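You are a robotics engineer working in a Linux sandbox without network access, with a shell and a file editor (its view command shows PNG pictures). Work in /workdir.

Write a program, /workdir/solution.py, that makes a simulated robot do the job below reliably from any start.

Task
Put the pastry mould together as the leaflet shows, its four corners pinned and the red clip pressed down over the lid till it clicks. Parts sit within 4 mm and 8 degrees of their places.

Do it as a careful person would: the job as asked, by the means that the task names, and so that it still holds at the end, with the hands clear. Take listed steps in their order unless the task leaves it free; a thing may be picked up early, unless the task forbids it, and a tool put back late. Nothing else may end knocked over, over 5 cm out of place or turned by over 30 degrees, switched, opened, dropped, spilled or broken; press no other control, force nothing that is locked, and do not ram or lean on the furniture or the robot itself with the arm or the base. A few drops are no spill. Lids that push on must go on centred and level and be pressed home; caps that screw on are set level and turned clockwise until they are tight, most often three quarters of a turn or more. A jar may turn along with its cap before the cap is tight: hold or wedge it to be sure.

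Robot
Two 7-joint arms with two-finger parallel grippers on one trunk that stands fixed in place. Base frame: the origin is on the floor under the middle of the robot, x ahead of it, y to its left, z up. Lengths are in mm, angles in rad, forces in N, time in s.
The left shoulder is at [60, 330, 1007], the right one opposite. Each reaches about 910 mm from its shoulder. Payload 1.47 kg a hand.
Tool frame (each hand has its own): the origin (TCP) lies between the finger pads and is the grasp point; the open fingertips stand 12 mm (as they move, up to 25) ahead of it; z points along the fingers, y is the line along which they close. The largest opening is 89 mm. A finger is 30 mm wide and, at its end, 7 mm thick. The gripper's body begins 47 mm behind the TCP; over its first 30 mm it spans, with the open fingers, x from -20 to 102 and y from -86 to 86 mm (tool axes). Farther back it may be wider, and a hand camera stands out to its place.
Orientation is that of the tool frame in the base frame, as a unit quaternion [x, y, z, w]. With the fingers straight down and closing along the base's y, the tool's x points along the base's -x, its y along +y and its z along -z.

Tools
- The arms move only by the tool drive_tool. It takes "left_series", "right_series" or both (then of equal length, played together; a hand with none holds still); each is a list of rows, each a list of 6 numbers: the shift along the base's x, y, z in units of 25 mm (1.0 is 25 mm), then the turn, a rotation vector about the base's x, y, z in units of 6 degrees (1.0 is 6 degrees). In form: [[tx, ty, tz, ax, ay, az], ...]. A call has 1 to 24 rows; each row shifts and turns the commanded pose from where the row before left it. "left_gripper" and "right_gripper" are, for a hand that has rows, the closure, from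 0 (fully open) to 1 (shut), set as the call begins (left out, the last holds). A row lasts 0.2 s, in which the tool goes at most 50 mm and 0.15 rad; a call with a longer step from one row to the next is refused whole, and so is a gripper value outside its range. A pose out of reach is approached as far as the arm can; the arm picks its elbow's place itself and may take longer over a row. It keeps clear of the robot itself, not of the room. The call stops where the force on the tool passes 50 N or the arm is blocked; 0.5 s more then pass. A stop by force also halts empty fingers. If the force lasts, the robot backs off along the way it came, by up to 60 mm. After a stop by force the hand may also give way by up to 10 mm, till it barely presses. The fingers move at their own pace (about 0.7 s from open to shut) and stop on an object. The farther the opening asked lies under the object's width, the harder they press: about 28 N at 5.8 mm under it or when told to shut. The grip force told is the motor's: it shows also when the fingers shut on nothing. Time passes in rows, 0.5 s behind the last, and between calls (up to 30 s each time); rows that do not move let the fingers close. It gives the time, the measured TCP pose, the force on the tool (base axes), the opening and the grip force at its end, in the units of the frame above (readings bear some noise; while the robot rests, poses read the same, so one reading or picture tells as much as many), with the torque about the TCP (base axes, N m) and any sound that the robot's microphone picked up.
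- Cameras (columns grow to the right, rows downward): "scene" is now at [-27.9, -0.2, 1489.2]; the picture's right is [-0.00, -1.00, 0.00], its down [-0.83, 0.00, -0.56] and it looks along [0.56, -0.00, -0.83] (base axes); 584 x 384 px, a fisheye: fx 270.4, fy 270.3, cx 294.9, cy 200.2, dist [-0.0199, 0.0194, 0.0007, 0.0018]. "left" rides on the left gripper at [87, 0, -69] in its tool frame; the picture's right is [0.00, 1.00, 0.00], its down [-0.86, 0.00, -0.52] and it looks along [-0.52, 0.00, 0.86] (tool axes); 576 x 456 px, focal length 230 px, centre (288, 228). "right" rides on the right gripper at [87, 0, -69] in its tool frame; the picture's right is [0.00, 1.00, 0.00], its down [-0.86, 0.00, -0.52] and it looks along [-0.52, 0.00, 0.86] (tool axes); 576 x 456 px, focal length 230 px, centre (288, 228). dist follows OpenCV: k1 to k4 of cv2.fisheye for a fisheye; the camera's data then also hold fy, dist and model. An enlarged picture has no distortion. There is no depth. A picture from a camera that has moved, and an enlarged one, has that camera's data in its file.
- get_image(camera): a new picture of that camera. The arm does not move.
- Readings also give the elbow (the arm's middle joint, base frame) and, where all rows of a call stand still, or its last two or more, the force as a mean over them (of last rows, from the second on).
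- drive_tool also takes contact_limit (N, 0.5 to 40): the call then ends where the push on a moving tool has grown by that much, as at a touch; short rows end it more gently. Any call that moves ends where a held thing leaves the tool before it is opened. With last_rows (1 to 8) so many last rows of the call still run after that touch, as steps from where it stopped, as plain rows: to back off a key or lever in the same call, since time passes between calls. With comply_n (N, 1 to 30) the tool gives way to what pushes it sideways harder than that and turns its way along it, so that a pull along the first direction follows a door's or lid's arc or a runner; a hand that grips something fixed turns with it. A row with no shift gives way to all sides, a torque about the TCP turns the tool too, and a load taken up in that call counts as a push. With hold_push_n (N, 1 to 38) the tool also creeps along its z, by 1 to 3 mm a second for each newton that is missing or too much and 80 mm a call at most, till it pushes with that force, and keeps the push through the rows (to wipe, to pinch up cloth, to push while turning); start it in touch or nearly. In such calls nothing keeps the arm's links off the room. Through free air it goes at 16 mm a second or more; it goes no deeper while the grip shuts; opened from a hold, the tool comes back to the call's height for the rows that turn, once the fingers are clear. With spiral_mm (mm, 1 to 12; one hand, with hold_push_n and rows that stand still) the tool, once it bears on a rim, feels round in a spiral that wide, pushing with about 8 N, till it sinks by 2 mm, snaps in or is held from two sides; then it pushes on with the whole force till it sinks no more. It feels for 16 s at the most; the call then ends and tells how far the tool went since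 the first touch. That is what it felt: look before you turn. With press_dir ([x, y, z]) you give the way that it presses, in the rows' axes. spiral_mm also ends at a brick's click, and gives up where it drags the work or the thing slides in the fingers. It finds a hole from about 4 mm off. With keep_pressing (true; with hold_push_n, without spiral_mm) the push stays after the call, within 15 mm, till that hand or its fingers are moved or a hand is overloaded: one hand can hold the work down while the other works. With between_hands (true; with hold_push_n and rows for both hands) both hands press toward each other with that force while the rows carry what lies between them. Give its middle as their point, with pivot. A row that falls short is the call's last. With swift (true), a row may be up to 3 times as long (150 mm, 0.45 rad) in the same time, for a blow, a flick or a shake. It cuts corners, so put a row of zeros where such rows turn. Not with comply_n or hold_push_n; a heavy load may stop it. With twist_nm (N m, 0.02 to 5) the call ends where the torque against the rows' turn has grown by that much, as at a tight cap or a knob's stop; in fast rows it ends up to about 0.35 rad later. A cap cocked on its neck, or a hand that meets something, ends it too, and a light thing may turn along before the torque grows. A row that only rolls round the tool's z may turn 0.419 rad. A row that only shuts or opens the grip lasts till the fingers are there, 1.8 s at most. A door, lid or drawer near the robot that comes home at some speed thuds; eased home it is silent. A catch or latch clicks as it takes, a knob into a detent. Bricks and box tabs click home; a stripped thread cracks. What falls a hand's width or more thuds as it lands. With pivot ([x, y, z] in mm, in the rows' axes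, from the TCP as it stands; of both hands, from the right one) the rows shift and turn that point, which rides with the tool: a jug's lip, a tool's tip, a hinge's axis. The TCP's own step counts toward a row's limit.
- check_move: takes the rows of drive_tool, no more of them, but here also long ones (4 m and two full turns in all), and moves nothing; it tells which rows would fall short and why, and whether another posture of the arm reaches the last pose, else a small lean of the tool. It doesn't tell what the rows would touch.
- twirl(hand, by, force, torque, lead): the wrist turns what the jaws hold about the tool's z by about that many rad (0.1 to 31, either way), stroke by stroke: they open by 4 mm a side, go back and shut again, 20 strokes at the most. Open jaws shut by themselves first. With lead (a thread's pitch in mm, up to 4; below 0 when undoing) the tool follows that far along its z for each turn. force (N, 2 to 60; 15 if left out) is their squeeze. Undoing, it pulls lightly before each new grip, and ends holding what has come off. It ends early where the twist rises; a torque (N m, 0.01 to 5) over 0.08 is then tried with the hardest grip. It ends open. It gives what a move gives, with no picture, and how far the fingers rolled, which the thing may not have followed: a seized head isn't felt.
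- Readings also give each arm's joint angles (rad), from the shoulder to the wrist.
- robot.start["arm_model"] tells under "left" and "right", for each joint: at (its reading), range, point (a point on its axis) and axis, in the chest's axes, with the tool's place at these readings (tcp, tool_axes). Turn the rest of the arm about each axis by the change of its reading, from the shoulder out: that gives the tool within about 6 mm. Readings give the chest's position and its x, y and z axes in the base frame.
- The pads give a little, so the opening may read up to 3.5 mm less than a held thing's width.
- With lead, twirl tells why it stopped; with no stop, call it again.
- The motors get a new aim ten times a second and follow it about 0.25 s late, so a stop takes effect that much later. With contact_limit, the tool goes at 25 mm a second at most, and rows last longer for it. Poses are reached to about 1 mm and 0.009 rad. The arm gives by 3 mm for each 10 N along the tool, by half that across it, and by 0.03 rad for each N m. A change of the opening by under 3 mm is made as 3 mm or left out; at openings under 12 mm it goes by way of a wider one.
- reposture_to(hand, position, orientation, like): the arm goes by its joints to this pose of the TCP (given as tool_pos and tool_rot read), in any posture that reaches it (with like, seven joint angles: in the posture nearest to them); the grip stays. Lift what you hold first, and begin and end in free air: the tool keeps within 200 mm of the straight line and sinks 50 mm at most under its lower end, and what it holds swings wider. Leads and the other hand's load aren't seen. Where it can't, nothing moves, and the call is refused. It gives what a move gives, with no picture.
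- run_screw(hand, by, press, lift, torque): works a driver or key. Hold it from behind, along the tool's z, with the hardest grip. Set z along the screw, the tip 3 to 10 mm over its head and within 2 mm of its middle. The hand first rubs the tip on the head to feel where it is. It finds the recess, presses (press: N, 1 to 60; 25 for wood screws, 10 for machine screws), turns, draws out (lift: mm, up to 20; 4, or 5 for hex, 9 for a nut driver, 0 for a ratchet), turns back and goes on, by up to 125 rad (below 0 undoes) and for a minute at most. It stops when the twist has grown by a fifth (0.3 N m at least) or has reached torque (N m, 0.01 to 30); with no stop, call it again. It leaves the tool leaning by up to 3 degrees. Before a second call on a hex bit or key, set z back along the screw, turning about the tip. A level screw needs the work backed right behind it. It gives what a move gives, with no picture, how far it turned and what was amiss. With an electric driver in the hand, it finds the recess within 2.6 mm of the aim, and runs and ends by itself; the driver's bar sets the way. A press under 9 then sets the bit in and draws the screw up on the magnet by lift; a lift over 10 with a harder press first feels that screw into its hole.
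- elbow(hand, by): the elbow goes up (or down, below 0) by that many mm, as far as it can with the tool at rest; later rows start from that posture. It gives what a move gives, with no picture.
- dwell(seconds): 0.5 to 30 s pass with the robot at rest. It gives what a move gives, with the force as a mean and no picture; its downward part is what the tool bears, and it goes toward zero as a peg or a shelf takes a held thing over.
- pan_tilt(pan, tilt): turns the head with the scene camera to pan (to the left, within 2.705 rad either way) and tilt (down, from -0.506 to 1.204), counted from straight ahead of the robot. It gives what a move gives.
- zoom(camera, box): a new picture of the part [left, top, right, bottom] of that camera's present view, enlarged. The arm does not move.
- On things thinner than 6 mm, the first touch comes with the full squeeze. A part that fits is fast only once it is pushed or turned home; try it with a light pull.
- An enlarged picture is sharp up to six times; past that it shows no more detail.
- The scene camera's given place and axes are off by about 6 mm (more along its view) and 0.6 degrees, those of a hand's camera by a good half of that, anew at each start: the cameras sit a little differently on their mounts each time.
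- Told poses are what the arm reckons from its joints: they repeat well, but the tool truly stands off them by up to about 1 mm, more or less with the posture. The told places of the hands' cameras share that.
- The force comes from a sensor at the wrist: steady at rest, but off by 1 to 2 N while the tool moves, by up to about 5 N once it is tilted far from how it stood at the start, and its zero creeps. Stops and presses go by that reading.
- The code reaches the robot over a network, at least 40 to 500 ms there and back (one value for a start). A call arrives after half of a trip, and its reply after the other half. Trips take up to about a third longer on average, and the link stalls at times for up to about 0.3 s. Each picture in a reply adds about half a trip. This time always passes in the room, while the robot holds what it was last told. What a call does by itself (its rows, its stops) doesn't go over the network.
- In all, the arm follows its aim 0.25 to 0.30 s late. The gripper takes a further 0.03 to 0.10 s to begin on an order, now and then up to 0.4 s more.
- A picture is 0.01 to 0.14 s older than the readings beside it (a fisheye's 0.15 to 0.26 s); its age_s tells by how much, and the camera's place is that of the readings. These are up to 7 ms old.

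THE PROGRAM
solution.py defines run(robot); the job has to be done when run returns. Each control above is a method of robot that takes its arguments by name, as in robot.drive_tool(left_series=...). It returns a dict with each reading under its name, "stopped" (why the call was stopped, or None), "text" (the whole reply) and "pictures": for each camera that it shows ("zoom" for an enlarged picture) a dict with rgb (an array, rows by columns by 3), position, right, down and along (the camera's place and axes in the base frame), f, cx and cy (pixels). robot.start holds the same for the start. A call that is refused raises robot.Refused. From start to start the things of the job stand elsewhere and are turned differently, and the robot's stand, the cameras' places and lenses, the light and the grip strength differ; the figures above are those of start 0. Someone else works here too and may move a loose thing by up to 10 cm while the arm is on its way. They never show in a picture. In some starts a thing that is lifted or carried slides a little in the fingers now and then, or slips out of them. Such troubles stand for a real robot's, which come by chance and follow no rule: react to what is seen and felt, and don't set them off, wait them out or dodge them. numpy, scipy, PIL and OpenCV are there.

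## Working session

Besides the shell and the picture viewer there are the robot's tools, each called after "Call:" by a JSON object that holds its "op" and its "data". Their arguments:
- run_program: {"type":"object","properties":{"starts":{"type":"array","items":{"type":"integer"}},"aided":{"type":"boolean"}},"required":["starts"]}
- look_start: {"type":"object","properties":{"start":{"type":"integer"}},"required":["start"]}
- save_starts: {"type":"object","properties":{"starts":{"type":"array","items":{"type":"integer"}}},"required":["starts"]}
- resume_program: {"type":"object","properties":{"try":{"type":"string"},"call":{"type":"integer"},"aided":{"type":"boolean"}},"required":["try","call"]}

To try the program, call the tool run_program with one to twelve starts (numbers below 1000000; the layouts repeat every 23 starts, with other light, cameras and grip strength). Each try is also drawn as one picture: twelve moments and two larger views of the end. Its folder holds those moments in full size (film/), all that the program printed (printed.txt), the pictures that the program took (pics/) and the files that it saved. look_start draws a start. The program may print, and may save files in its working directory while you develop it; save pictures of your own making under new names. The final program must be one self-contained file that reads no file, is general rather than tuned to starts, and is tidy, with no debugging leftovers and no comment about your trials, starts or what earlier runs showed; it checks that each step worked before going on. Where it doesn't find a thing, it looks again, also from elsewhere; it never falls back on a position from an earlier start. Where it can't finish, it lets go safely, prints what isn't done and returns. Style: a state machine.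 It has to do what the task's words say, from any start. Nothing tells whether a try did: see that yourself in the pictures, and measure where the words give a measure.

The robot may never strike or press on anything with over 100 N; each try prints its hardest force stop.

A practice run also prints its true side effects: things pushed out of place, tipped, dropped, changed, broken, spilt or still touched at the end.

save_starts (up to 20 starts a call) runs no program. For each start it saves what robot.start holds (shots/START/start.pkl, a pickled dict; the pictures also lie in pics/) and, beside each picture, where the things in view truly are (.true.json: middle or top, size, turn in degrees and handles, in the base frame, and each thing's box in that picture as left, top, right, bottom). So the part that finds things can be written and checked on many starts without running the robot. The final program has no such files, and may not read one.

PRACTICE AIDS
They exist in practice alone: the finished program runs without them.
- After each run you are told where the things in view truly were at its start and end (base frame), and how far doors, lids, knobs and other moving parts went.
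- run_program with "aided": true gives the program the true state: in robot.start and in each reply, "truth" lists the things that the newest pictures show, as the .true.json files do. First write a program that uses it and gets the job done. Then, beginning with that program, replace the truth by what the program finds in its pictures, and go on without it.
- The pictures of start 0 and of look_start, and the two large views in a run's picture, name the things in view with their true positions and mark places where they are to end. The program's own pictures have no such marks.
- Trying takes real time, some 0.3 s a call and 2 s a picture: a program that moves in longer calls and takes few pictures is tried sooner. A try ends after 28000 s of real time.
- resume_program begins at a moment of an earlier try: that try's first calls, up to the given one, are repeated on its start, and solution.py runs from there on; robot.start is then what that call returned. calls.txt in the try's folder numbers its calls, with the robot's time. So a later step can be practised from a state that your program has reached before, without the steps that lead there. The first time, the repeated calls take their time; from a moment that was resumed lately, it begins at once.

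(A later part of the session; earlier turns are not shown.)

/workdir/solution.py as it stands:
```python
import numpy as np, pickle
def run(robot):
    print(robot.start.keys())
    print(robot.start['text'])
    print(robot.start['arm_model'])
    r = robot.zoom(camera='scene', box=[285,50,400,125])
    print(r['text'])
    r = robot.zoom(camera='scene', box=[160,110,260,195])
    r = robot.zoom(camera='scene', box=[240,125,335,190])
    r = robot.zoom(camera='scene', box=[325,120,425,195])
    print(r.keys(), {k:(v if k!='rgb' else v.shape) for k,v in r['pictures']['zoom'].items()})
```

View /workdir/runs/002_start0/film.png

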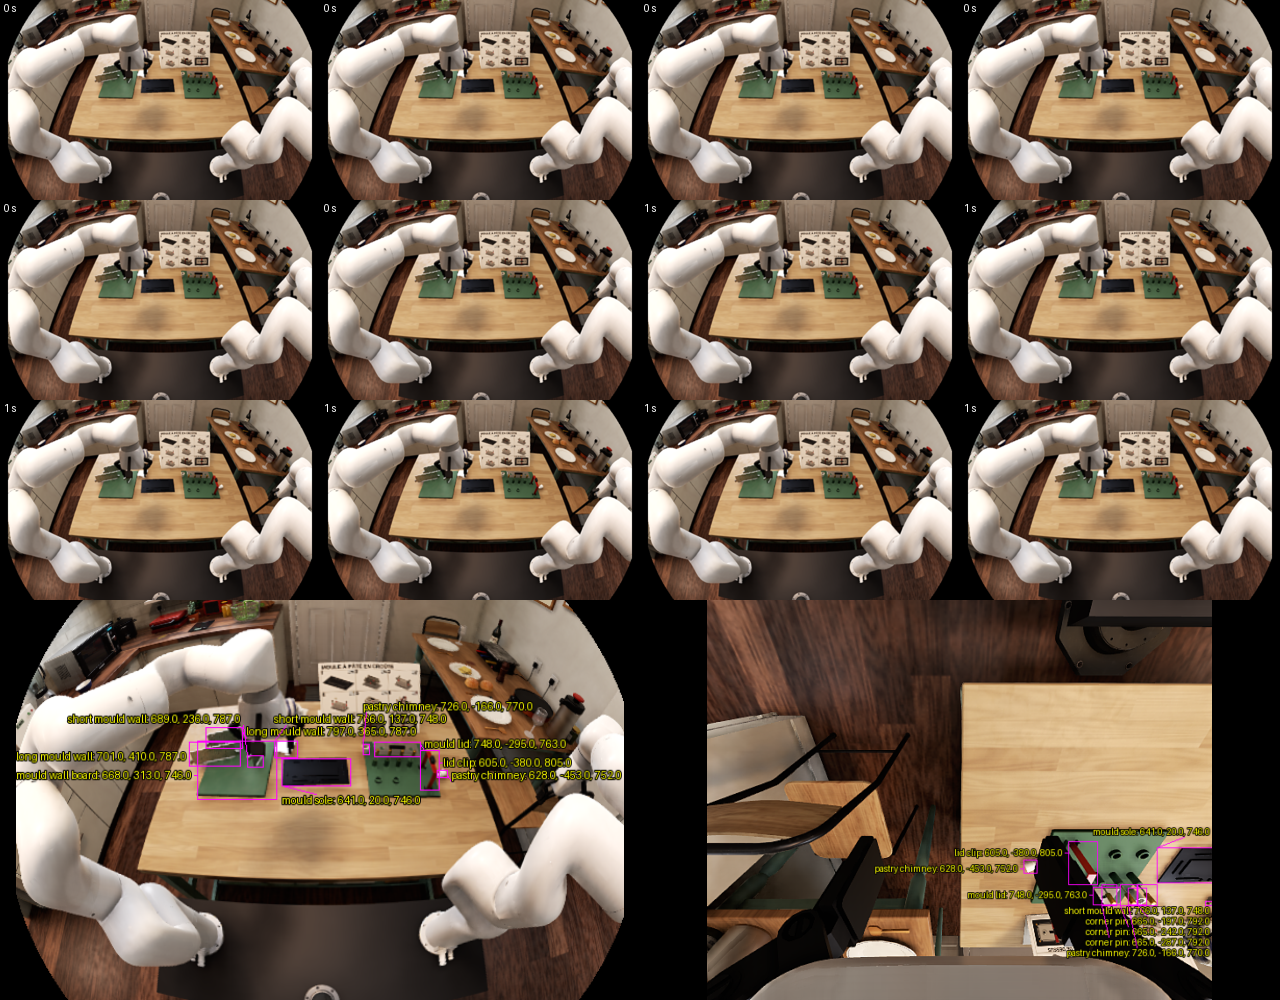

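View /workdir/runs/002_start0/pics/001_zoom.png

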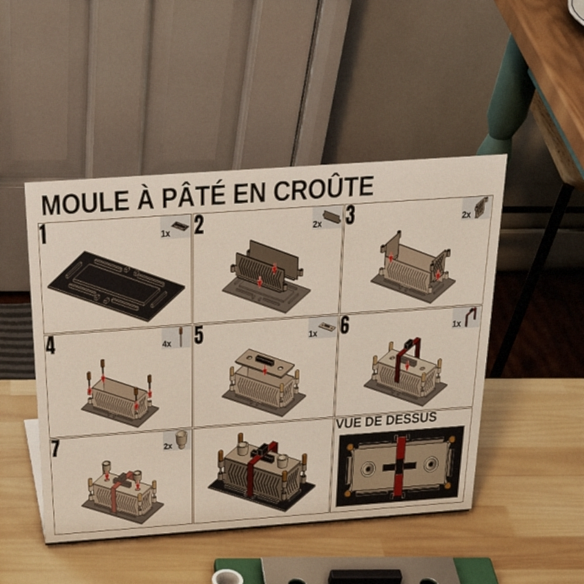

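View /workdir/runs/002_start0/pics/002_zoom.png

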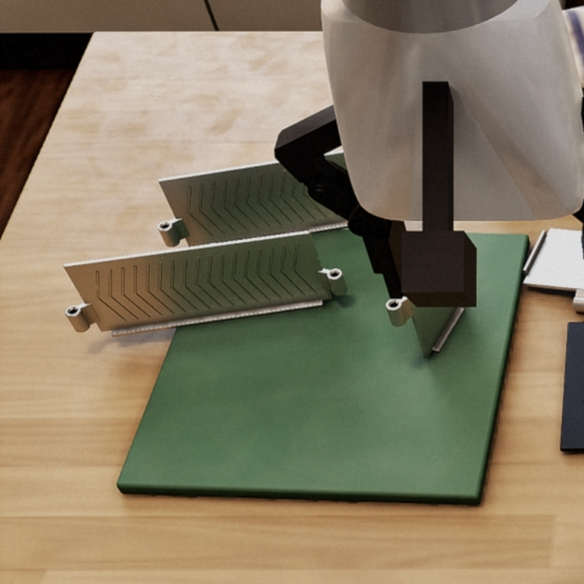

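View /workdir/runs/002_start0/pics/003_zoom.png

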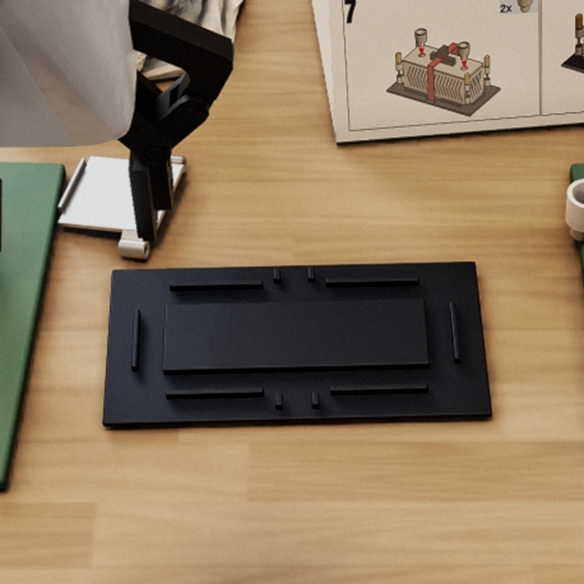

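View /workdir/runs/002_start0/pics/004_zoom.png

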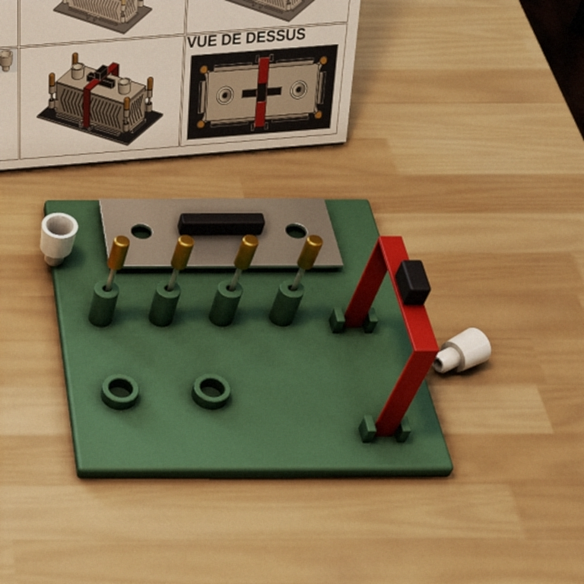

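```bash
cd /workdir; cat > tools_truth.py <<'EOF'
import json,glob,pickle,sys
for s in range(23):
    T={}
    try: st=pickle.load(open(f'shots/{s}/start.pkl','rb'))
    except Exception as e: continue
    for f in glob.glob(f'shots/{s}/pics/*.true.json'):
        for t in json.load(open(f))['things']:
            T[(t['name'],tuple(t['centre']))]=t
    print('start',s, st['left_tool_pos'], st['right_tool_pos'], st['head pan, tilt'], st['pictures']['scene']['position'])
    for k in sorted(T):
        t=T[k]
        if t['name']=='corner pin': 
            print('   pin',[int(v) for v in t['centre']],t['tilt'],end='')
            continue
        print('\n   ' if t['name']=='lid clip' else '   ',t['name'],[int(v) for v in t['centre']],[int(v) for v in t['size']],t['yaw'],t['tilt'])
EOF
python3 tools_truth.py
```

```text
start 0 [447.3, 119.4, 1051.2] [319.4, -635.1, 1026.2] [-0.003, 0.981] [-2.7900e+01 -2.0000e-01  1.4892e+03]
   pin [665, -332, 792] 2   pin [665, -287, 792] 2   pin [665, -242, 792] 2   pin [665, -197, 792] 2
    lid clip [605, -380, 805] [16, 105, 107] -90.0 0
    long mould wall [701, 410, 787] [205, 19, 70] 101.0 0
    long mould wall [797, 365, 787] [205, 19, 70] 104.0 0
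    mould lid [748, -295, 763] [178, 74, 23] -90.0 0
    mould sole [641, 20, 746] [236, 128, 12] -88.0 0
    mould wall board [668, 313, 746] [260, 270, 12] -93.0 0
    pastry chimney [628, -453, 752] [27, 27, 36] 77.0 86
    pastry chimney [726, -166, 770] [27, 27, 36] -99.0 0
    short mould wall [689, 236, 787] [95, 19, 70] -18.0 0
    short mould wall [766, 137, 748] [95, 19, 70] 165.0 84
start 1 [384.4, 74.1, 1091.0] [556.1, -310.1, 1012.2] [0.021, 0.798] [ -17.2    1.8 1503.8]
   pin [665, -282, 792] 2   pin [665, -237, 792] 2   pin [665, -192, 792] 2   pin [665, -147, 792] 2
    lid clip [605, -330, 805] [16, 105, 107] -90.0 0
    long mould wall [693, 186, 775] [205, 19, 70] -179.0 0
    long mould wall [848, 433, 747] [205, 19, 70] 105.0 95
    mould leaflet [943, -163, 873] [420, 193, 265] -88.0 0
    mould lid [748, -245, 763] [178, 74, 23] -90.0 0
    mould lid board [660, -245, 762] [260, 270, 44] -90.0 0
    mould sole [640, 45, 746] [236, 128, 12] -90.0 0
    pastry chimney [573, -231, 770] [27, 27, 36] -124.0 0
    pastry chimney [611, -385, 758] [27, 27, 36] 162.0 0
    short mould wall [537, 305, 787] [95, 19, 70] -113.0 0
    short mould wall [677, 421, 787] [95, 19, 70] -116.0 0
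start 2 [435.3, 158.5, 1059.5] [380.7, -263.1, 1096.2] [-0.002, 0.805] [-1.7600e+01 -1.0000e-01  1.5032e+03]
   pin [665, -332, 792] 2   pin [665, -287, 792] 2   pin [665, -242, 792] 2   pin [665, -197, 792] 2
    lid clip [605, -380, 805] [16, 105, 107] -90.0 0
    long mould wall [649, 399, 787] [205, 19, 70] -76.0 0
    long mould wall [757, 293, 787] [205, 19, 70] -91.0 0
    mould lid [748, -295, 763] [178, 74, 23] -90.0 0
    mould lid board [660, -295, 762] [260, 270, 44] -90.0 0
    mould sole [640, -5, 746] [236, 128, 12] -90.0 0
    mould wall board [659, 295, 746] [260, 270, 12] -91.0 0
    pastry chimney [570, -260, 770] [27, 27, 36] 135.0 0
    pastry chimney [771, -175, 770] [27, 27, 36] -112.0 0
    short mould wall [623, 218, 787] [95, 19, 70] -49.0 0
    short mould wall [730, 99, 751] [95, 19, 70] -174.0 82
start 3 [419.5, 195.5, 1048.5] [349.3, -606.7, 1094.8] [0.03, 0.887] [ -22.1    2.3 1496.5]
   pin [615, -232, 792] 2   pin [615, -187, 792] 2   pin [615, -142, 792] 2   pin [615, -97, 792] 2
    lid clip [555, -280, 805] [16, 105, 107] -90.0 0
    long mould wall [526, 484, 787] [205, 19, 70] -91.0 0
    long mould wall [638, 382, 787] [205, 19, 70] -90.0 0
    mould lid [698, -195, 763] [178, 74, 23] -90.0 0
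    mould sole [590, 95, 746] [236, 128, 12] -90.0 0
    mould wall board [619, 374, 746] [260, 270, 12] -96.0 0
    pastry chimney [563, -162, 770] [27, 27, 36] 136.0 0
    pastry chimney [611, -57, 758] [27, 27, 36] 105.0 0
    short mould wall [533, 335, 787] [95, 19, 70] 174.0 0
    short mould wall [564, 421, 787] [95, 19, 70] 86.0 0
start 4 [419.4, 196.2, 1061.2] [436.2, -154.1, 1030.7] [-0.073, 1.117] [ -35.8   -4.9 1475.5]
   pin [615, -182, 792] 2   pin [615, -137, 792] 2   pin [615, -92, 792] 2   pin [615, -47, 792] 2
    lid clip [555, -230, 805] [16, 105, 107] -90.0 0
    long mould wall [666, 533, 787] [205, 19, 70] 94.0 0
    long mould wall [678, 289, 786] [205, 19, 70] 71.0 3
    mould lid [701, -123, 763] [178, 74, 23] -90.0 0
    mould lid board [610, -145, 762] [260, 270, 44] -90.0 0
    mould sole [590, 145, 746] [236, 128, 12] -90.0 0
    mould wall board [610, 435, 746] [260, 270, 12] -90.0 0
    pastry chimney [545, -286, 758] [27, 27, 36] 107.0 36
    pastry chimney [671, -333, 758] [27, 27, 36] -54.0 180
    short mould wall [510, 384, 787] [95, 19, 70] -171.0 0
    short mould wall [563, 623, 747] [95, 19, 70] 178.0 95
start 5 [443.3, 130.1, 1030.1] [399.7, -233.4, 1064.9] [-0.257, 0.525] [  -9.7  -24.2 1528.5]
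   pin [615, -282, 792] 2   pin [615, -237, 792] 2   pin [615, -192, 792] 2   pin [615, -147, 792] 2
    lid clip [555, -330, 805] [16, 105, 107] -90.0 0
    long mould wall [627, 297, 787] [205, 19, 70] 93.0 0
    long mould wall [786, 204, 751] [205, 19, 70] 89.0 88
    mould lid [685, -163, 763] [178, 74, 23] 92.0 0
    mould lid board [610, -245, 762] [260, 270, 44] -90.0 0
    mould sole [592, 50, 746] [236, 128, 12] -93.0 0
    mould wall board [625, 357, 746] [260, 270, 12] -101.0 0
    pastry chimney [609, -413, 752] [27, 27, 36] -143.0 86
    pastry chimney [663, -303, 770] [27, 27, 36] -180.0 0
    short mould wall [556, 447, 787] [95, 19, 70] -147.0 0
    short mould wall [650, 457, 787] [95, 19, 70] 80.0 0
start 6 [444.9, 126.4, 1052.4] [425.5, -182.1, 1083.1] [0.326, 1.038] [ -35.5   22.5 1485.1]
   pin [614, -284, 792] 2   pin [614, -239, 792] 2   pin [614, -194, 792] 2   pin [614, -149, 792] 2
    lid clip [554, -332, 805] [16, 105, 107] -90.0 0
    long mould wall [599, 362, 787] [205, 19, 70] 75.0 0
    long mould wall [771, 260, 750] [205, 19, 70] -99.0 90
    mould lid [697, -248, 763] [178, 74, 23] -90.0 0
    mould lid board [609, -247, 762] [260, 270, 44] -90.0 0
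    mould sole [610, 62, 746] [236, 128, 12] -92.0 0
    mould wall board [597, 362, 746] [260, 270, 12] -105.0 0
    pastry chimney [530, -295, 770] [27, 27, 36] -2.0 0
    pastry chimney [706, -125, 770] [27, 27, 36] 96.0 0
    short mould wall [556, 450, 787] [95, 19, 70] 92.0 0
    short mould wall [634, 266, 787] [95, 19, 70] -78.0 0
start 7 [402.2, 228.8, 1057.4] [440.0, -143.5, 1064.7] [0.201, 0.747] [ -16.5   17.5 1508.2]
   pin [665, -182, 792] 2   pin [665, -137, 792] 2   pin [665, -92, 792] 2   pin [665, -47, 792] 2
    lid clip [605, -230, 805] [16, 105, 107] -90.0 0
    long mould wall [688, 359, 787] [205, 19, 70] 76.0 0
    long mould wall [753, 479, 787] [205, 19, 70] -79.0 0
    mould lid [748, -145, 763] [178, 74, 23] -90.0 0
    mould lid board [660, -145, 762] [260, 270, 44] -90.0 0
    mould sole [695, 171, 746] [236, 128, 12] -79.0 0
    pastry chimney [610, -333, 758] [27, 27, 36] -81.0 180
    pastry chimney [617, -116, 770] [27, 27, 36] -139.0 0
    short mould wall [548, 625, 748] [95, 19, 70] 5.0 84
start 8 [449.5, 109.2, 1030.8] [541.5, -361.7, 1048.3] [-0.129, 0.864] [ -21.5  -10.4 1498.3]
   pin [665, -331, 792] 2   pin [665, -286, 792] 2   pin [665, -241, 792] 2   pin [665, -196, 792] 2
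    lid clip [605, -380, 805] [16, 105, 107] -90.0 0
    long mould wall [555, 322, 787] [205, 19, 70] -173.0 0
    long mould wall [835, 276, 748] [205, 19, 70] 78.0 92
    mould lid [746, -325, 763] [178, 74, 23] 101.0 0
    mould lid board [660, -295, 762] [260, 270, 44] -90.0 0
    mould sole [638, 9, 746] [236, 128, 12] -87.0 0
    mould wall board [644, 279, 746] [260, 270, 12] -91.0 0
    pastry chimney [651, -157, 758] [27, 27, 36] -73.0 0
    pastry chimney [721, -155, 758] [27, 27, 36] 116.0 0
    short mould wall [553, 472, 748] [95, 19, 70] 21.0 84
    short mould wall [555, 258, 787] [95, 19, 70] -11.0 0
start 9 [419.6, 195.6, 1047.8] [443.6, -130.2, 1061.6] [0.122, 0.845] [ -20.3   10.1 1499.9]
   pin [615, -181, 792] 2   pin [615, -136, 792] 2   pin [615, -91, 792] 2   pin [615, -46, 792] 2
    lid clip [555, -230, 805] [16, 105, 107] -90.0 0
    long mould wall [507, 499, 787] [205, 19, 70] 92.0 0
    long mould wall [801, 305, 753] [205, 19, 70] 92.0 85
    mould lid [698, -145, 763] [178, 74, 23] -90.0 0
    mould lid board [610, -145, 762] [260, 270, 44] -90.0 0
    mould sole [590, 145, 746] [236, 128, 12] -90.0 0
    mould wall board [611, 433, 746] [260, 270, 12] -88.0 0
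    pastry chimney [572, -166, 770] [27, 27, 36] 92.0 0
    pastry chimney [665, -20, 770] [27, 27, 36] -53.0 0
    short mould wall [603, 401, 787] [95, 19, 70] -87.0 0
    short mould wall [672, 311, 787] [95, 19, 70] -93.0 0
start 10 [393.0, 244.3, 1053.4] [461.7, -653.7, 1090.4] [0.14, 0.806] [ -18.4   11.7 1503.1]
   pin [615, -182, 792] 2   pin [615, -137, 792] 2   pin [615, -92, 792] 2   pin [615, -47, 792] 2
    lid clip [555, -230, 805] [16, 105, 107] -90.0 0
    long mould wall [469, 403, 787] [205, 19, 70] -9.0 0
    long mould wall [503, 565, 787] [205, 19, 70] 47.0 0
    mould lid [698, -145, 763] [178, 74, 23] -90.0 0
    mould sole [602, 161, 746] [236, 128, 12] -89.0 0
    mould wall board [588, 439, 746] [260, 270, 12] -91.0 0
    pastry chimney [518, -172, 770] [27, 27, 36] 157.0 0
    pastry chimney [663, -292, 758] [27, 27, 36] 95.0 0
    short mould wall [620, 348, 787] [95, 19, 70] -91.0 0
    short mould wall [636, 554, 787] [95, 19, 70] -105.0 0
start 11 [415.1, 204.9, 1056.5] [436.0, -154.4, 1044.0] [0.394, 1.011] [ -35.3   27.7 1487.1]
   pin [615, -182, 792] 2   pin [615, -137, 792] 2   pin [615, -92, 792] 2   pin [615, -47, 792] 2
    lid clip [555, -230, 805] [16, 105, 107] -90.0 0
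    long mould wall [637, 471, 787] [205, 19, 70] -80.0 0
    long mould wall [738, 400, 787] [205, 19, 70] 97.0 0
    mould lid [698, -145, 763] [178, 74, 23] -90.0 0
    mould lid board [610, -145, 762] [260, 270, 44] -90.0 0
    mould sole [590, 145, 746] [236, 128, 12] -90.0 0
    mould wall board [608, 424, 746] [260, 270, 12] -92.0 0
    pastry chimney [512, -134, 770] [27, 27, 36] -146.0 0
    pastry chimney [540, -50, 770] [27, 27, 36] -90.0 0
    short mould wall [481, 403, 787] [95, 19, 70] -12.0 0
    short mould wall [607, 317, 787] [95, 19, 70] 39.0 0
start 12 [454.4, 89.8, 1019.9] [437.9, -294.6, 1041.7] [-0.024, 0.831] [ -19.    -2.  1501.1]
   pin [615, -332, 792] 2   pin [615, -287, 792] 2   pin [615, -242, 792] 2   pin [615, -197, 792] 2
    lid clip [555, -380, 805] [16, 105, 107] -90.0 0
    long mould wall [610, 329, 787] [205, 19, 70] 71.0 0
    long mould wall [654, 306, 787] [205, 19, 70] 64.0 0
    mould lid [698, -295, 763] [178, 74, 23] -90.0 0
    mould lid board [610, -295, 762] [260, 270, 44] -90.0 0
    mould sole [590, -5, 746] [236, 128, 12] -90.0 0
    mould wall board [608, 330, 746] [260, 270, 12] -109.0 0
    pastry chimney [527, -344, 770] [27, 27, 36] 171.0 0
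    pastry chimney [709, -166, 770] [27, 27, 36] -12.0 0
    short mould wall [546, 402, 787] [95, 19, 70] -19.0 0
    short mould wall [748, 161, 747] [95, 19, 70] 99.0 95
start 13 [491.2, 209.8, 993.1] [366.2, -138.3, 1084.6] [0.354, 1.04] [ -36.3   24.4 1485. ]
   pin [615, -182, 792] 2   pin [615, -137, 792] 2   pin [615, -92, 792] 2   pin [615, -47, 792] 2
    lid clip [555, -230, 805] [16, 105, 107] -90.0 0
    long mould wall [624, 453, 787] [205, 19, 70] -85.0 0
    long mould wall [733, 370, 787] [205, 19, 70] 85.0 0
    mould lid [698, -145, 763] [178, 74, 23] -90.0 0
    mould lid board [610, -145, 762] [260, 270, 44] -90.0 0
    mould sole [599, 149, 746] [236, 128, 12] -89.0 0
    mould wall board [631, 440, 746] [260, 270, 12] -80.0 0
    pastry chimney [540, -50, 770] [27, 27, 36] -90.0 0
    pastry chimney [567, -176, 770] [27, 27, 36] 126.0 0
    short mould wall [573, 599, 753] [95, 19, 70] 131.0 105
    short mould wall [809, 534, 748] [95, 19, 70] -99.0 84
start 14 [444.9, 126.8, 990.0] [445.3, -240.2, 1059.3] [0.293, 0.845] [ -23.2   23.8 1499.9]
   pin [615, -282, 792] 2   pin [615, -237, 792] 2   pin [615, -192, 792] 2   pin [615, -147, 792] 2
    lid clip [555, -330, 805] [16, 105, 107] -90.0 0
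    long mould wall [630, 269, 787] [205, 19, 70] 92.0 0
    long mould wall [711, 272, 787] [205, 19, 70] -109.0 0
    mould lid [698, -245, 763] [178, 74, 23] -90.0 0
    mould lid board [610, -245, 762] [260, 270, 44] -90.0 0
    mould sole [590, 45, 746] [236, 128, 12] -90.0 0
    mould wall board [599, 345, 746] [260, 270, 12] -100.0 0
    pastry chimney [542, -258, 770] [27, 27, 36] 86.0 0
    pastry chimney [573, -211, 770] [27, 27, 36] 56.0 0
    short mould wall [518, 389, 787] [95, 19, 70] -134.0 0
    short mould wall [596, 473, 787] [95, 19, 70] 74.0 0
start 15 [378.9, 99.3, 1076.7] [331.1, -624.8, 1006.6] [-0.093, 1.035] [ -31.9   -6.6 1485.4]
   pin [615, -282, 792] 2   pin [615, -237, 792] 2   pin [615, -192, 792] 2   pin [615, -147, 792] 2
    lid clip [555, -330, 805] [16, 105, 107] -90.0 0
    long mould wall [700, 388, 787] [205, 19, 70] 92.0 0
    long mould wall [755, 338, 787] [205, 19, 70] -90.0 0
    mould lid [698, -245, 763] [178, 74, 23] -90.0 0
    mould sole [590, 45, 746] [236, 128, 12] -90.0 0
    pastry chimney [566, -265, 770] [27, 27, 36] 121.0 0
    pastry chimney [569, -386, 758] [27, 27, 36] 97.0 0
    short mould wall [538, 423, 787] [95, 19, 70] 11.0 0
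    short mould wall [549, 315, 787] [95, 19, 70] 113.0 0
start 16 [368.3, 132.9, 1080.7] [401.4, -230.1, 1042.1] [0.058, 0.956] [ -26.5    4.4 1491.1]
   pin [615, -282, 792] 2   pin [615, -237, 792] 2   pin [615, -192, 792] 2   pin [615, -147, 792] 2
    lid clip [555, -330, 805] [16, 105, 107] -90.0 0
    long mould wall [617, 369, 787] [205, 19, 70] 88.0 0
    long mould wall [736, 260, 787] [205, 19, 70] 97.0 0
    mould lid [698, -245, 763] [178, 74, 23] -90.0 0
    mould lid board [610, -245, 762] [260, 270, 44] -90.0 0
    mould sole [606, 77, 746] [236, 128, 12] -87.0 0
    pastry chimney [550, -276, 770] [27, 27, 36] 19.0 0
    pastry chimney [729, -102, 758] [27, 27, 36] 172.0 0
    short mould wall [533, 348, 787] [95, 19, 70] 116.0 0
    short mould wall [747, 427, 787] [95, 19, 70] 91.0 0
start 17 [392.2, 245.2, 1095.6] [374.2, -578.4, 1090.1] [-0.208, 0.517] [  -8.3  -19.7 1529.3]
   pin [715, -182, 792] 2   pin [715, -137, 792] 2   pin [715, -92, 792] 2   pin [715, -47, 792] 2
    lid clip [655, -230, 805] [16, 105, 107] -90.0 0
    long mould wall [603, 409, 787] [205, 19, 70] 22.0 0
    long mould wall [807, 506, 787] [205, 19, 70] 66.0 0
    mould lid [780, -35, 763] [178, 74, 23] -86.0 0
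    mould sole [690, 145, 746] [236, 128, 12] -90.0 0
    pastry chimney [625, -101, 770] [27, 27, 36] -134.0 0
    pastry chimney [641, -159, 770] [27, 27, 36] -70.0 0
    short mould wall [644, 521, 787] [95, 19, 70] 128.0 0
    short mould wall [766, 245, 751] [95, 19, 70] 173.0 82
start 18 [446.6, 204.4, 985.5] [445.0, -125.5, 1006.2] [0.002, 0.901] [-2.2900e+01  1.0000e-01  1.4954e+03]
   pin [615, -131, 792] 2   pin [615, -86, 792] 2   pin [615, -41, 792] 2   pin [615, 4, 792] 2
    lid clip [555, -180, 805] [16, 105, 107] -90.0 0
    long mould wall [664, 393, 787] [205, 19, 70] -99.0 0
    long mould wall [746, 514, 787] [205, 19, 70] -71.0 0
    mould lid [698, -95, 763] [178, 74, 23] -90.0 0
    mould lid board [610, -95, 762] [260, 270, 44] -90.0 0
    mould sole [602, 197, 746] [236, 128, 12] -91.0 0
    mould wall board [622, 476, 746] [260, 270, 12] -86.0 0
    pastry chimney [540, 0, 770] [27, 27, 36] -90.0 0
    pastry chimney [567, -65, 770] [27, 27, 36] -21.0 0
    short mould wall [527, 547, 787] [95, 19, 70] -67.0 0
    short mould wall [629, 595, 787] [95, 19, 70] 133.0 0
start 19 [356.7, 161.3, 1095.8] [452.3, -665.7, 996.8] [0.145, 0.782] [ -17.2   12.3 1505.2]
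   pin [615, -182, 792] 2   pin [615, -137, 792] 2   pin [615, -92, 792] 2
    lid clip [555, -230, 805] [16, 105, 107] -90.0 0
    long mould wall [534, 432, 787] [205, 19, 70] 161.0 0
    long mould wall [636, 294, 787] [205, 19, 70] -56.0 0
    mould lid [701, -207, 763] [178, 74, 23] 105.0 0
    mould sole [637, 126, 746] [236, 128, 12] -88.0 0
    pastry chimney [540, -50, 770] [27, 27, 36] -90.0 0
    pastry chimney [563, -285, 758] [27, 27, 36] 8.0 0
    short mould wall [491, 391, 787] [95, 19, 70] 170.0 0
    short mould wall [518, 514, 787] [95, 19, 70] 8.0 0
```

```bash
cd /workdir; mkdir -p dev; cat > dev/lib0.py <<'EOF'
import numpy as np, pickle, math
from scipy.spatial.transform import Rotation as Rot
DOWN = np.diag([-1.0,1,-1])
def Rz(a): return Rot.from_rotvec([0,0,np.radians(a)]).as_matrix()
def Ry(a): return Rot.from_rotvec([0,np.radians(a),0]).as_matrix()
def Rx(a): return Rot.from_rotvec([np.radians(a),0,0]).as_matrix()
CAMP=np.array([87.,0,-69]); CAMA=np.array([-0.5186,0,0.855])
class B:
    def __init__(s, robot):
        s.r=robot; s.last=dict(robot.start); s.cmd={}
        for h in ('left','right'): s.cmd[h]=s.pose(h)
    def pose(s,h): return np.array(s.last[h+'_tool_pos'],float), Rot.from_quat(s.last[h+'_tool_rot']).as_matrix()
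    def up(s,r):
        s.last.update({k:v for k,v in r.items() if k!='pictures'}); return r
    def move(s,h,p,R=None,grip=None,step=40,astep=0.13,**kw):
        p0,R0=s.pose(h)
        if R is None: R=R0
        d=np.array(p,float)-p0; w=Rot.from_matrix(R@R0.T).as_rotvec()
        n=max(1,int(math.ceil(max(np.linalg.norm(d)/step,np.linalg.norm(w)/astep))))
        row=list(d/n/25)+list(np.degrees(w)/n/6)
        while n>0:
            k=min(n,24); n-=k
            a={h+'_series':[row]*k}
            if grip is not None: a[h+'_gripper']=grip
            r=s.up(s.r.drive_tool(**a,**kw))
            if r['stopped']: print('STOP',r['stopped']); break
        return r
    def lookat(s,h,target,dist,yaw=0,pitch=0):
        R=Rz(yaw)@Ry(pitch)@DOWN
        cam=np.array(target,float)-R@CAMA*dist
        r=s.move(h,cam-R@CAMP,R)
        print('look',h,np.round(s.pose(h)[0]-(cam-R@CAMP),1))
        return r
    def zoom(s,h,k,c=(288,228)):
        w=288/k; hh=228/k
        return s.r.zoom(camera=h,box=[c[0]-w,c[1]-hh,c[0]+w,c[1]+hh])
EOF
cat dev/lib0.py > solution.py; cat >> solution.py <<'EOF'
def run(robot):
    b=B(robot)
    r=b.move('left',[400,300,1100]); print(r['text']); print(r.keys())
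    for x in (290,325,360):
        pass
    b.move('right',[500,-200,1100])
    b.lookat('right',[900,-120,880],300,pitch=-40)
    r=robot.get_image(camera='right'); print(r['text'])
    b.zoom('right',2,(288,200))
    for cx in (200,288,376):
        for cy in (140,200,260):
            b.zoom('right',4.5,(cx,cy))
EOF
```

```text
(no output)
```

Call:
{"op": "run_program", "data": {"starts": [0], "aided": true}}

```text
start 0: the program ran to its end; ended at 10 s after 14 calls; force stops 0; side effects: none; picture: runs/003_start0/film.png
truly, at the start (base frame, mm): mould sole middle [641.0, 20.0, 746.0], turned -88.0 degrees; long mould wall middle [797.0, 365.0, 787.0], turned 104.0 degrees; short mould wall middle [766.0, 137.0, 748.0], turned 165.0 degrees; long mould wall middle [701.0, 410.0, 787.0], turned 101.0 degrees; short mould wall middle [689.0, 236.0, 787.0], turned -18.0 degrees; corner pin middle [665.0, -197.0, 792.0], turned -90.0 degrees; corner pin middle [665.0, -242.0, 792.0], turned -90.0 degrees; corner pin middle [665.0, -287.0, 792.0], turned -90.0 degrees; corner pin middle [665.0, -332.0, 792.0], turned -90.0 degrees; mould lid middle [748.0, -295.0, 763.0], turned -90.0 degrees; pastry chimney middle [726.0, -166.0, 770.0], turned -99.0 degrees; pastry chimney middle [628.0, -453.0, 752.0], turned 77.0 degrees; lid clip middle [605.0, -380.0, 805.0], turned -90.0 degrees; mould wall board middle [668.0, 313.0, 746.0], turned -93.0 degrees
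truly, at the end (base frame, mm): mould sole middle [641.0, 20.0, 746.0], turned -88.0 degrees; long mould wall middle [797.0, 365.0, 787.0], turned 104.0 degrees; short mould wall middle [766.0, 137.0, 748.0], turned 165.0 degrees; long mould wall middle [701.0, 410.0, 787.0], turned 101.0 degrees; short mould wall middle [689.0, 236.0, 787.0], turned -18.0 degrees; corner pin middle [665.0, -197.0, 792.0], turned -90.0 degrees; corner pin middle [665.0, -242.0, 792.0], turned -90.0 degrees; corner pin middle [665.0, -287.0, 792.0], turned -90.0 degrees; corner pin middle [665.0, -332.0, 792.0], turned -90.0 degrees; mould lid middle [748.0, -295.0, 763.0], turned -90.0 degrees; pastry chimney middle [726.0, -166.0, 770.0], turned -99.0 degrees; pastry chimney middle [628.0, -453.0, 752.0], turned 77.0 degrees; lid clip middle [605.0, -380.0, 805.0], turned -90.0 degrees; mould leaflet middle [941.0, -205.0, 873.0], turned -84.0 degrees; mould lid board middle [660.0, -295.0, 762.0], turned -90.0 degrees; striped t-shirt middle [947.0, 155.0, 772.0], its own corners (two of the hem, then the upper outer ends) [[1026.0, 160.0, 741.0], [954.0, 151.0, 741.0], [898.0, 254.0, 741.0], [1002.0, 78.0, 741.0]], the middle of its top edge [863.0, 178.0, 745.0], 20% lying open
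clock: 1.8
left_tool_pos: [399.1, 300.1, 1100.0]
left_tool_rot: [0.0, 1.0, -0.001, 0.0]
left_ft_force: [0.1, 0.2, 0.2]
left_moment: [-0.01, 0.02, -0.01]
left_finger_gap: 88.8
left_gripper_force: 0.0
left_joint angles: [0.572, -0.499, -0.358, 2.094, -0.168, 1.518, -2.878]
left_elbow: [-11.7, 397.9, 1288.1]
right_tool_pos: [319.4, -635.0, 1026.2]
right_tool_rot: [0.0, 1.0, 0.0, 0.0]
right_ft_force: [-0.1, 0.0, 0.1]
right_moment: [0.01, -0.01, -0.01]
right_finger_gap: 88.8
right_gripper_force: 0.0
right_joint angles: [-1.004, -0.265, 0.122, 2.143, 0.033, 1.262, 2.246]
right_elbow: [51.1, -303.8, 1302.8]
left joints allow a turn about the tool's z of: [1.396, -6.283]
chest position: [-0.0, 0.1, 1007.0]
chest axes: [[1.0, 0.0001, 0.0], [-0.0001, 1.0, 0.0], [0.0, 0.0, 1.0]]
head pan, tilt: [-0.003, 0.981]
dict_keys(['stopped', 'text', 'clock', 'left_tool_pos', 'left_tool_rot', 'left_ft_force', 'left_moment', 'left_finger_gap', 'left_gripper_force', 'left_joint angles', 'left_elbow', 'right_tool_pos', 'right_tool_rot', 'right_ft_force', 'right_moment', 'right_finger_gap', 'right_gripper_force', 'right_joint angles', 'right_elbow', "left joints allow a turn about the tool's z of", 'chest position', 'chest axes', 'head pan, tilt', 'truth', 'pictures'])
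look right [ 0.4 -0.8  0.2]
taken
```

```bash
cd /workdir; ls runs/003_start0/pics | tr '\n' ' '; cat runs/003_start0/calls.txt; cat > dev/mont.py <<'EOF'
import sys, cv2, numpy as np
# usage: mont.py out cols scale [r] files...
out=sys.argv[1]; cols=int(sys.argv[2]); sc=float(sys.argv[3]); fs=sys.argv[4:]
rot=False
if fs[0]=='r': rot=True; fs=fs[1:]
ims=[]
for f in fs:
    im=cv2.imread(f)
    if rot: im=im[::-1,::-1].copy()
    im=cv2.resize(im,None,fx=sc,fy=sc,interpolation=cv2.INTER_AREA if sc<1 else cv2.INTER_CUBIC)
    cv2.putText(im,f.split('/')[-1][:-4],(3,12),cv2.FONT_HERSHEY_SIMPLEX,0.45,(0,255,255),1)
    ims.append(im)
H=max(i.shape[0] for i in ims); W=max(i.shape[1] for i in ims)
rows=(len(ims)+cols-1)//cols
M=np.zeros((rows*H,cols*W,3),np.uint8)
for k,i in enumerate(ims): M[k//cols*H:k//cols*H+i.shape[0],k%cols*W:k%cols*W+i.shape[1]]=i
cv2.imwrite(out,M)
EOF
python3 dev/mont.py /tmp/m.png 2 1 r $(ls runs/003_start0/pics/*.png | tail -11 | head -2)
```

```text
000_left.json 000_left.png 000_right.json 000_right.png 000_scene.json 000_scene.png 005_right.json 005_right.png 006_zoom.json 006_zoom.png 007_zoom.json 007_zoom.png 008_zoom.json 008_zoom.png 009_zoom.json 009_zoom.png 010_zoom.json 010_zoom.png 011_zoom.json 011_zoom.png 012_zoom.json 012_zoom.png 013_zoom.json 013_zoom.png 014_zoom.json 014_zoom.png 015_zoom.json 015_zoom.png 1 1.8 s drive_tool
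2 4.9 s drive_tool
3 7.0 s drive_tool
4 7.2 s get_image
5 7.4 s zoom
6 7.7 s zoom
7 8.0 s zoom
8 8.2 s zoom
9 8.6 s zoom
10 8.8 s zoom
11 9.1 s zoom
12 9.3 s zoom
13 9.6 s zoom
14 9.8 s zoom
```

View /tmp/m.png

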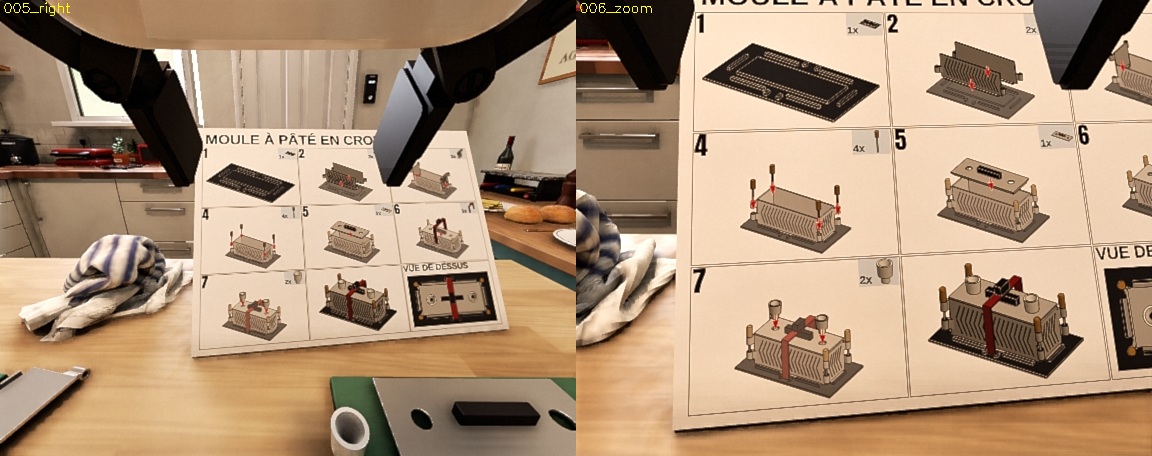

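```bash
cd /workdir; P=runs/003_start0/pics; python3 dev/mont.py /tmp/m.png 3 0.8 r $P/015_zoom.png $P/012_zoom.png $P/009_zoom.png $P/014_zoom.png $P/011_zoom.png $P/008_zoom.png $P/013_zoom.png $P/010_zoom.png $P/007_zoom.png
```

```text
(no output)
```

View /tmp/m.png

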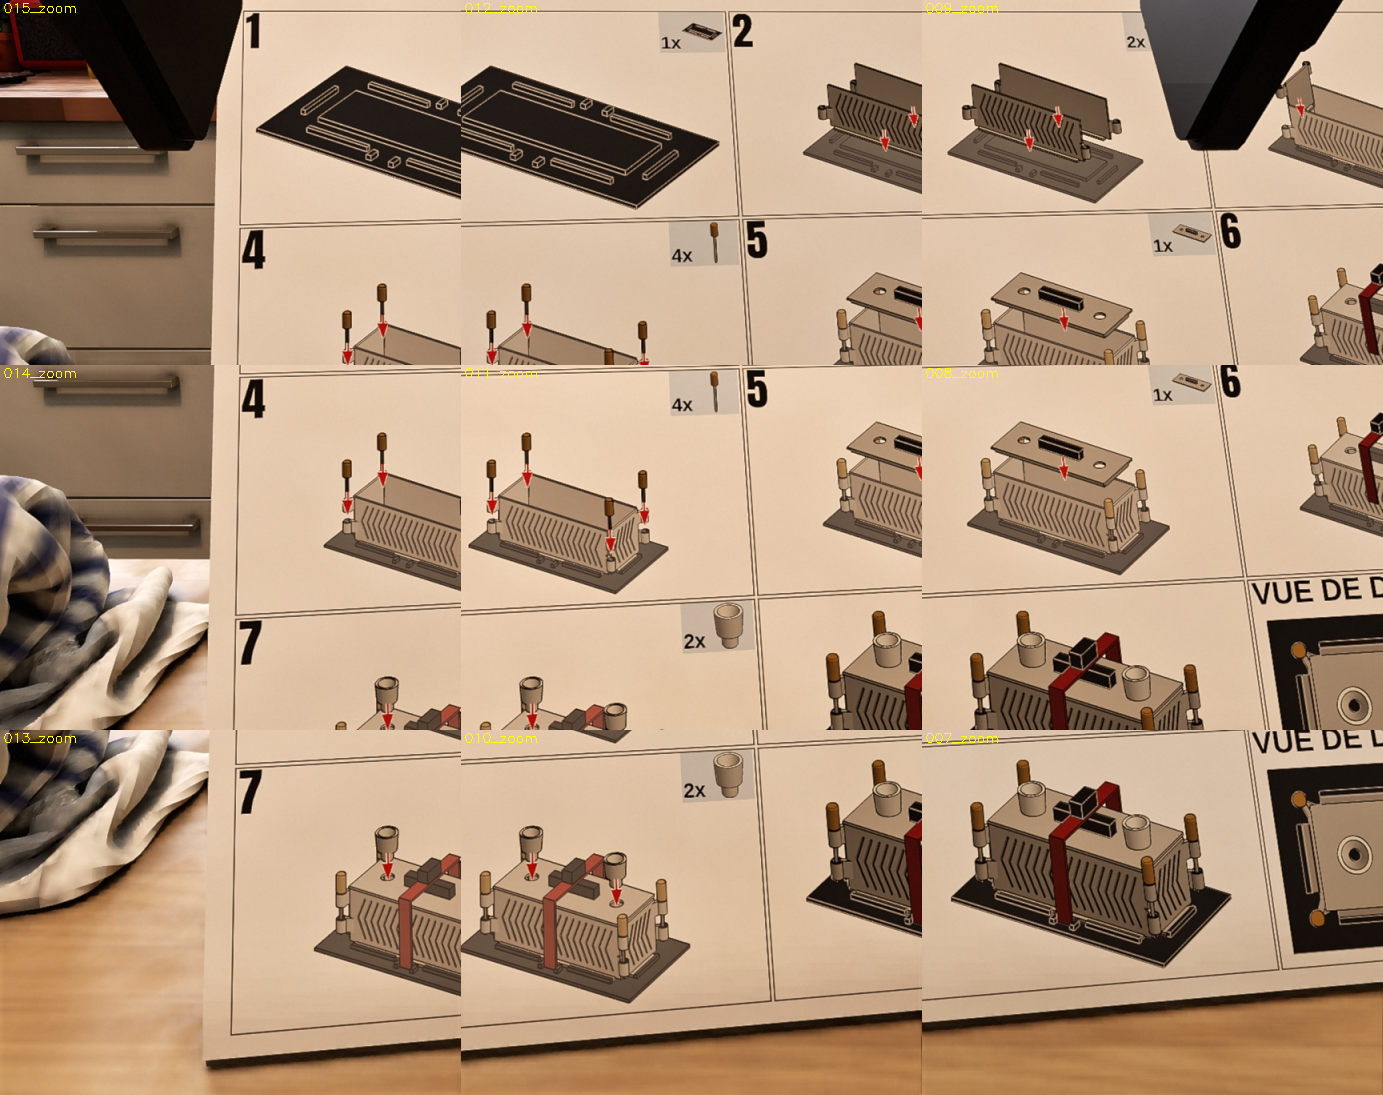

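```bash
cd /workdir; cat >> dev/lib0.py <<'EOF'
    def campose(s,h):
        p,R=s.pose(h)
        return p+R@CAMP, R@np.array([[0,1,0],[-0.855,0,-0.5186],[-0.5186,0,0.855]]).T
    def zoom_at(s,h,pt,half):
        c,M=s.campose(h); q=M.T@(np.array(pt,float)-c)
        u=288+230.5*q[0]/q[2]; v=228+230.5*q[1]/q[2]
        w=max(48,230.5*half/q[2]); hh=w*228/288
        u=min(max(u,w),576-w); v=min(max(v,hh),456-hh)
        return s.r.zoom(camera=h,box=[u-w,v-hh,u+w,v+hh])
    def view(s,h,target,dist,yaw,elev,half,pitch=0):
        # camera sees target from direction yaw with ray elev degrees under the horizon
        R=Rz(yaw)@Ry(pitch)@DOWN
        d=Rz(yaw)@np.array([np.cos(np.radians(elev)),0,-np.sin(np.radians(elev))])
        cam=np.array(target,float)-d*dist
        p=cam-R@CAMP
        s.move(h,p,R)
        print('view',h,np.round(p),np.round(s.pose(h)[0]-p,1))
        return s.zoom_at(h,target,half)
EOF
cat dev/lib0.py > solution.py; cat >> solution.py <<'EOF'
def run(robot):
    b=B(robot)
    b.move('left',[500,300,1050])
    print(b.last["left joints allow a turn about the tool's z of"])
    L='left';Rr='right'
    b.view(L,[701,410,790],190,0,90,130)
    b.zoom_at(L,[681,510,790],30); b.zoom_at(L,[721,310,790],30)
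    b.view(L,[689,236,790],190,0,90,70)
    b.view(L,[766,137,750],220,0,80,70)
    b.view(L,[641,20,750],220,0,90,140)
    b.zoom_at(L,[641,100,750],70);b.zoom_at(L,[641,-60,750],70);b.zoom_at(L,[641,20,750],70)
    b.move(L,[500,200,1000])
    b.view(L,[701,410,790],230,11,25,130,pitch=-25)
    b.zoom_at(L,[681,510,790],50); b.zoom_at(L,[721,310,790],50)
    b.zoom_at(L,[689,236,790],60)
    b.view(L,[689,236,790],200,-18,25,60,pitch=-25)
    b.move(L,[550,200,1000])
    b.view(L,[689,236,790],200,60,35,60,pitch=-15)
    b.zoom_at(L,[701,410,790],60)
    b.view(L,[641,20,750],230,0,30,140,pitch=-20)
    b.zoom_at(L,[641,20,750],50)
    b.move(L,[450,350,1050],DOWN)
    b.move(Rr,[500,-300,1050])
    b.view(Rr,[660,-295,760],280,0,90,170)
    b.view(Rr,[748,-295,760],210,0,80,100)
    b.zoom_at(Rr,[726,-166,770],30)
    b.view(Rr,[665,-265,800],220,0,25,100,pitch=-25)
    b.zoom_at(Rr,[665,-242,800],50)
    b.zoom_at(Rr,[726,-166,770],30)
    b.zoom_at(Rr,[605,-380,800],70)
    b.move(Rr,[550,-400,1000])
    b.view(Rr,[628,-453,752],200,0,90,30)
    b.move(Rr,[550,-500,1000])
    b.view(Rr,[605,-380,805],220,80,25,80,pitch=-25)
    b.zoom_at(Rr,[650,-380,765],30)
    b.zoom_at(Rr,[560,-380,765],30)
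EOF
```

```text
(no output)
```

Call:
{"op": "run_program", "data": {"starts": [0]}}

```text
start 0: the program ran to its end; ended at 53 s after 49 calls; force stops 0; side effects: none; picture: runs/004_start0/film.png
truly, at the start (base frame, mm): mould sole middle [641.0, 20.0, 746.0], turned -88.0 degrees; long mould wall middle [797.0, 365.0, 787.0], turned 104.0 degrees; short mould wall middle [766.0, 137.0, 748.0], turned 165.0 degrees; long mould wall middle [701.0, 410.0, 787.0], turned 101.0 degrees; short mould wall middle [689.0, 236.0, 787.0], turned -18.0 degrees; corner pin middle [665.0, -197.0, 792.0], turned -90.0 degrees; corner pin middle [665.0, -242.0, 792.0], turned -90.0 degrees; corner pin middle [665.0, -287.0, 792.0], turned -90.0 degrees; corner pin middle [665.0, -332.0, 792.0], turned -90.0 degrees; mould lid middle [748.0, -295.0, 763.0], turned -90.0 degrees; pastry chimney middle [726.0, -166.0, 770.0], turned -99.0 degrees; pastry chimney middle [628.0, -453.0, 752.0], turned 77.0 degrees; lid clip middle [605.0, -380.0, 805.0], turned -90.0 degrees; mould wall board middle [668.0, 313.0, 746.0], turned -93.0 degrees
truly, at the end (base frame, mm): mould sole middle [641.0, 20.0, 746.0], turned -88.0 degrees; long mould wall middle [797.0, 365.0, 787.0], turned 104.0 degrees; short mould wall middle [766.0, 137.0, 748.0], turned 165.0 degrees; long mould wall middle [701.0, 410.0, 787.0], turned 101.0 degrees; short mould wall middle [689.0, 236.0, 787.0], turned -18.0 degrees; corner pin middle [665.0, -197.0, 792.0], turned -90.0 degrees; corner pin middle [665.0, -242.0, 792.0], turned -90.0 degrees; corner pin middle [665.0, -287.0, 792.0], turned -90.0 degrees; corner pin middle [665.0, -332.0, 792.0], turned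 -90.0 degrees; mould lid middle [748.0, -295.0, 763.0], turned -90.0 degrees; pastry chimney middle [726.0, -166.0, 770.0], turned -99.0 degrees; pastry chimney middle [628.0, -453.0, 752.0], turned 77.0 degrees; lid clip middle [605.0, -380.0, 805.0], turned -90.0 degrees; mould lid board middle [660.0, -295.0, 762.0], turned -90.0 degrees; mould wall board middle [668.0, 313.0, 746.0], turned -93.0 degrees; mould leaflet middle [941.0, -205.0, 873.0], turned -84.0 degrees
[0.0, -6.109]
view left [788. 410. 911.] [-29.  -11.1  13.3]
view left [776. 236. 911.] [-10.6  87.9   6.1]
view left [815. 137. 898.] [-47.5 180.6  20. ]
view left [728.  20. 901.] [ 17.6 150.2   7.4]
view left [602. 391. 861.] [-0.  -0.   0.5]
view left [619. 259. 849.] [ 0.3  0.3 -0.7]
view left [658. 182. 861.] [-0.1  0.7 -1.7]
view left [547.  20. 830.] [0.1 0.2 1.2]
view right [ 747. -295.  971.] [-0.4  0.2  1.8]
view right [ 799. -295.  898.] [-47.4   1.5  65.3]
view right [ 574. -265.  867.] [ 0.1 -0.9 -0.4]
view right [ 715. -453.  883.] [ 0.8 -0.4  1.3]
view right [ 589. -470.  872.] [0.4 0.4 0.3]
```

```bash
cd /workdir; P=runs/004_start0/pics; ls $P/*zoom.png | wc -l;  python3 dev/mont.py /tmp/m.png 3 0.9 r $(ls $P/*zoom.png | head -9);  python3 dev/mont.py /tmp/m2.png 3 0.9 r $(ls $P/*zoom.png | head -18 | tail -9); python3 dev/mont.py /tmp/m3.png 4 0.75 r $(ls $P/*zoom.png | tail -n +19)
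```

```text
29
```

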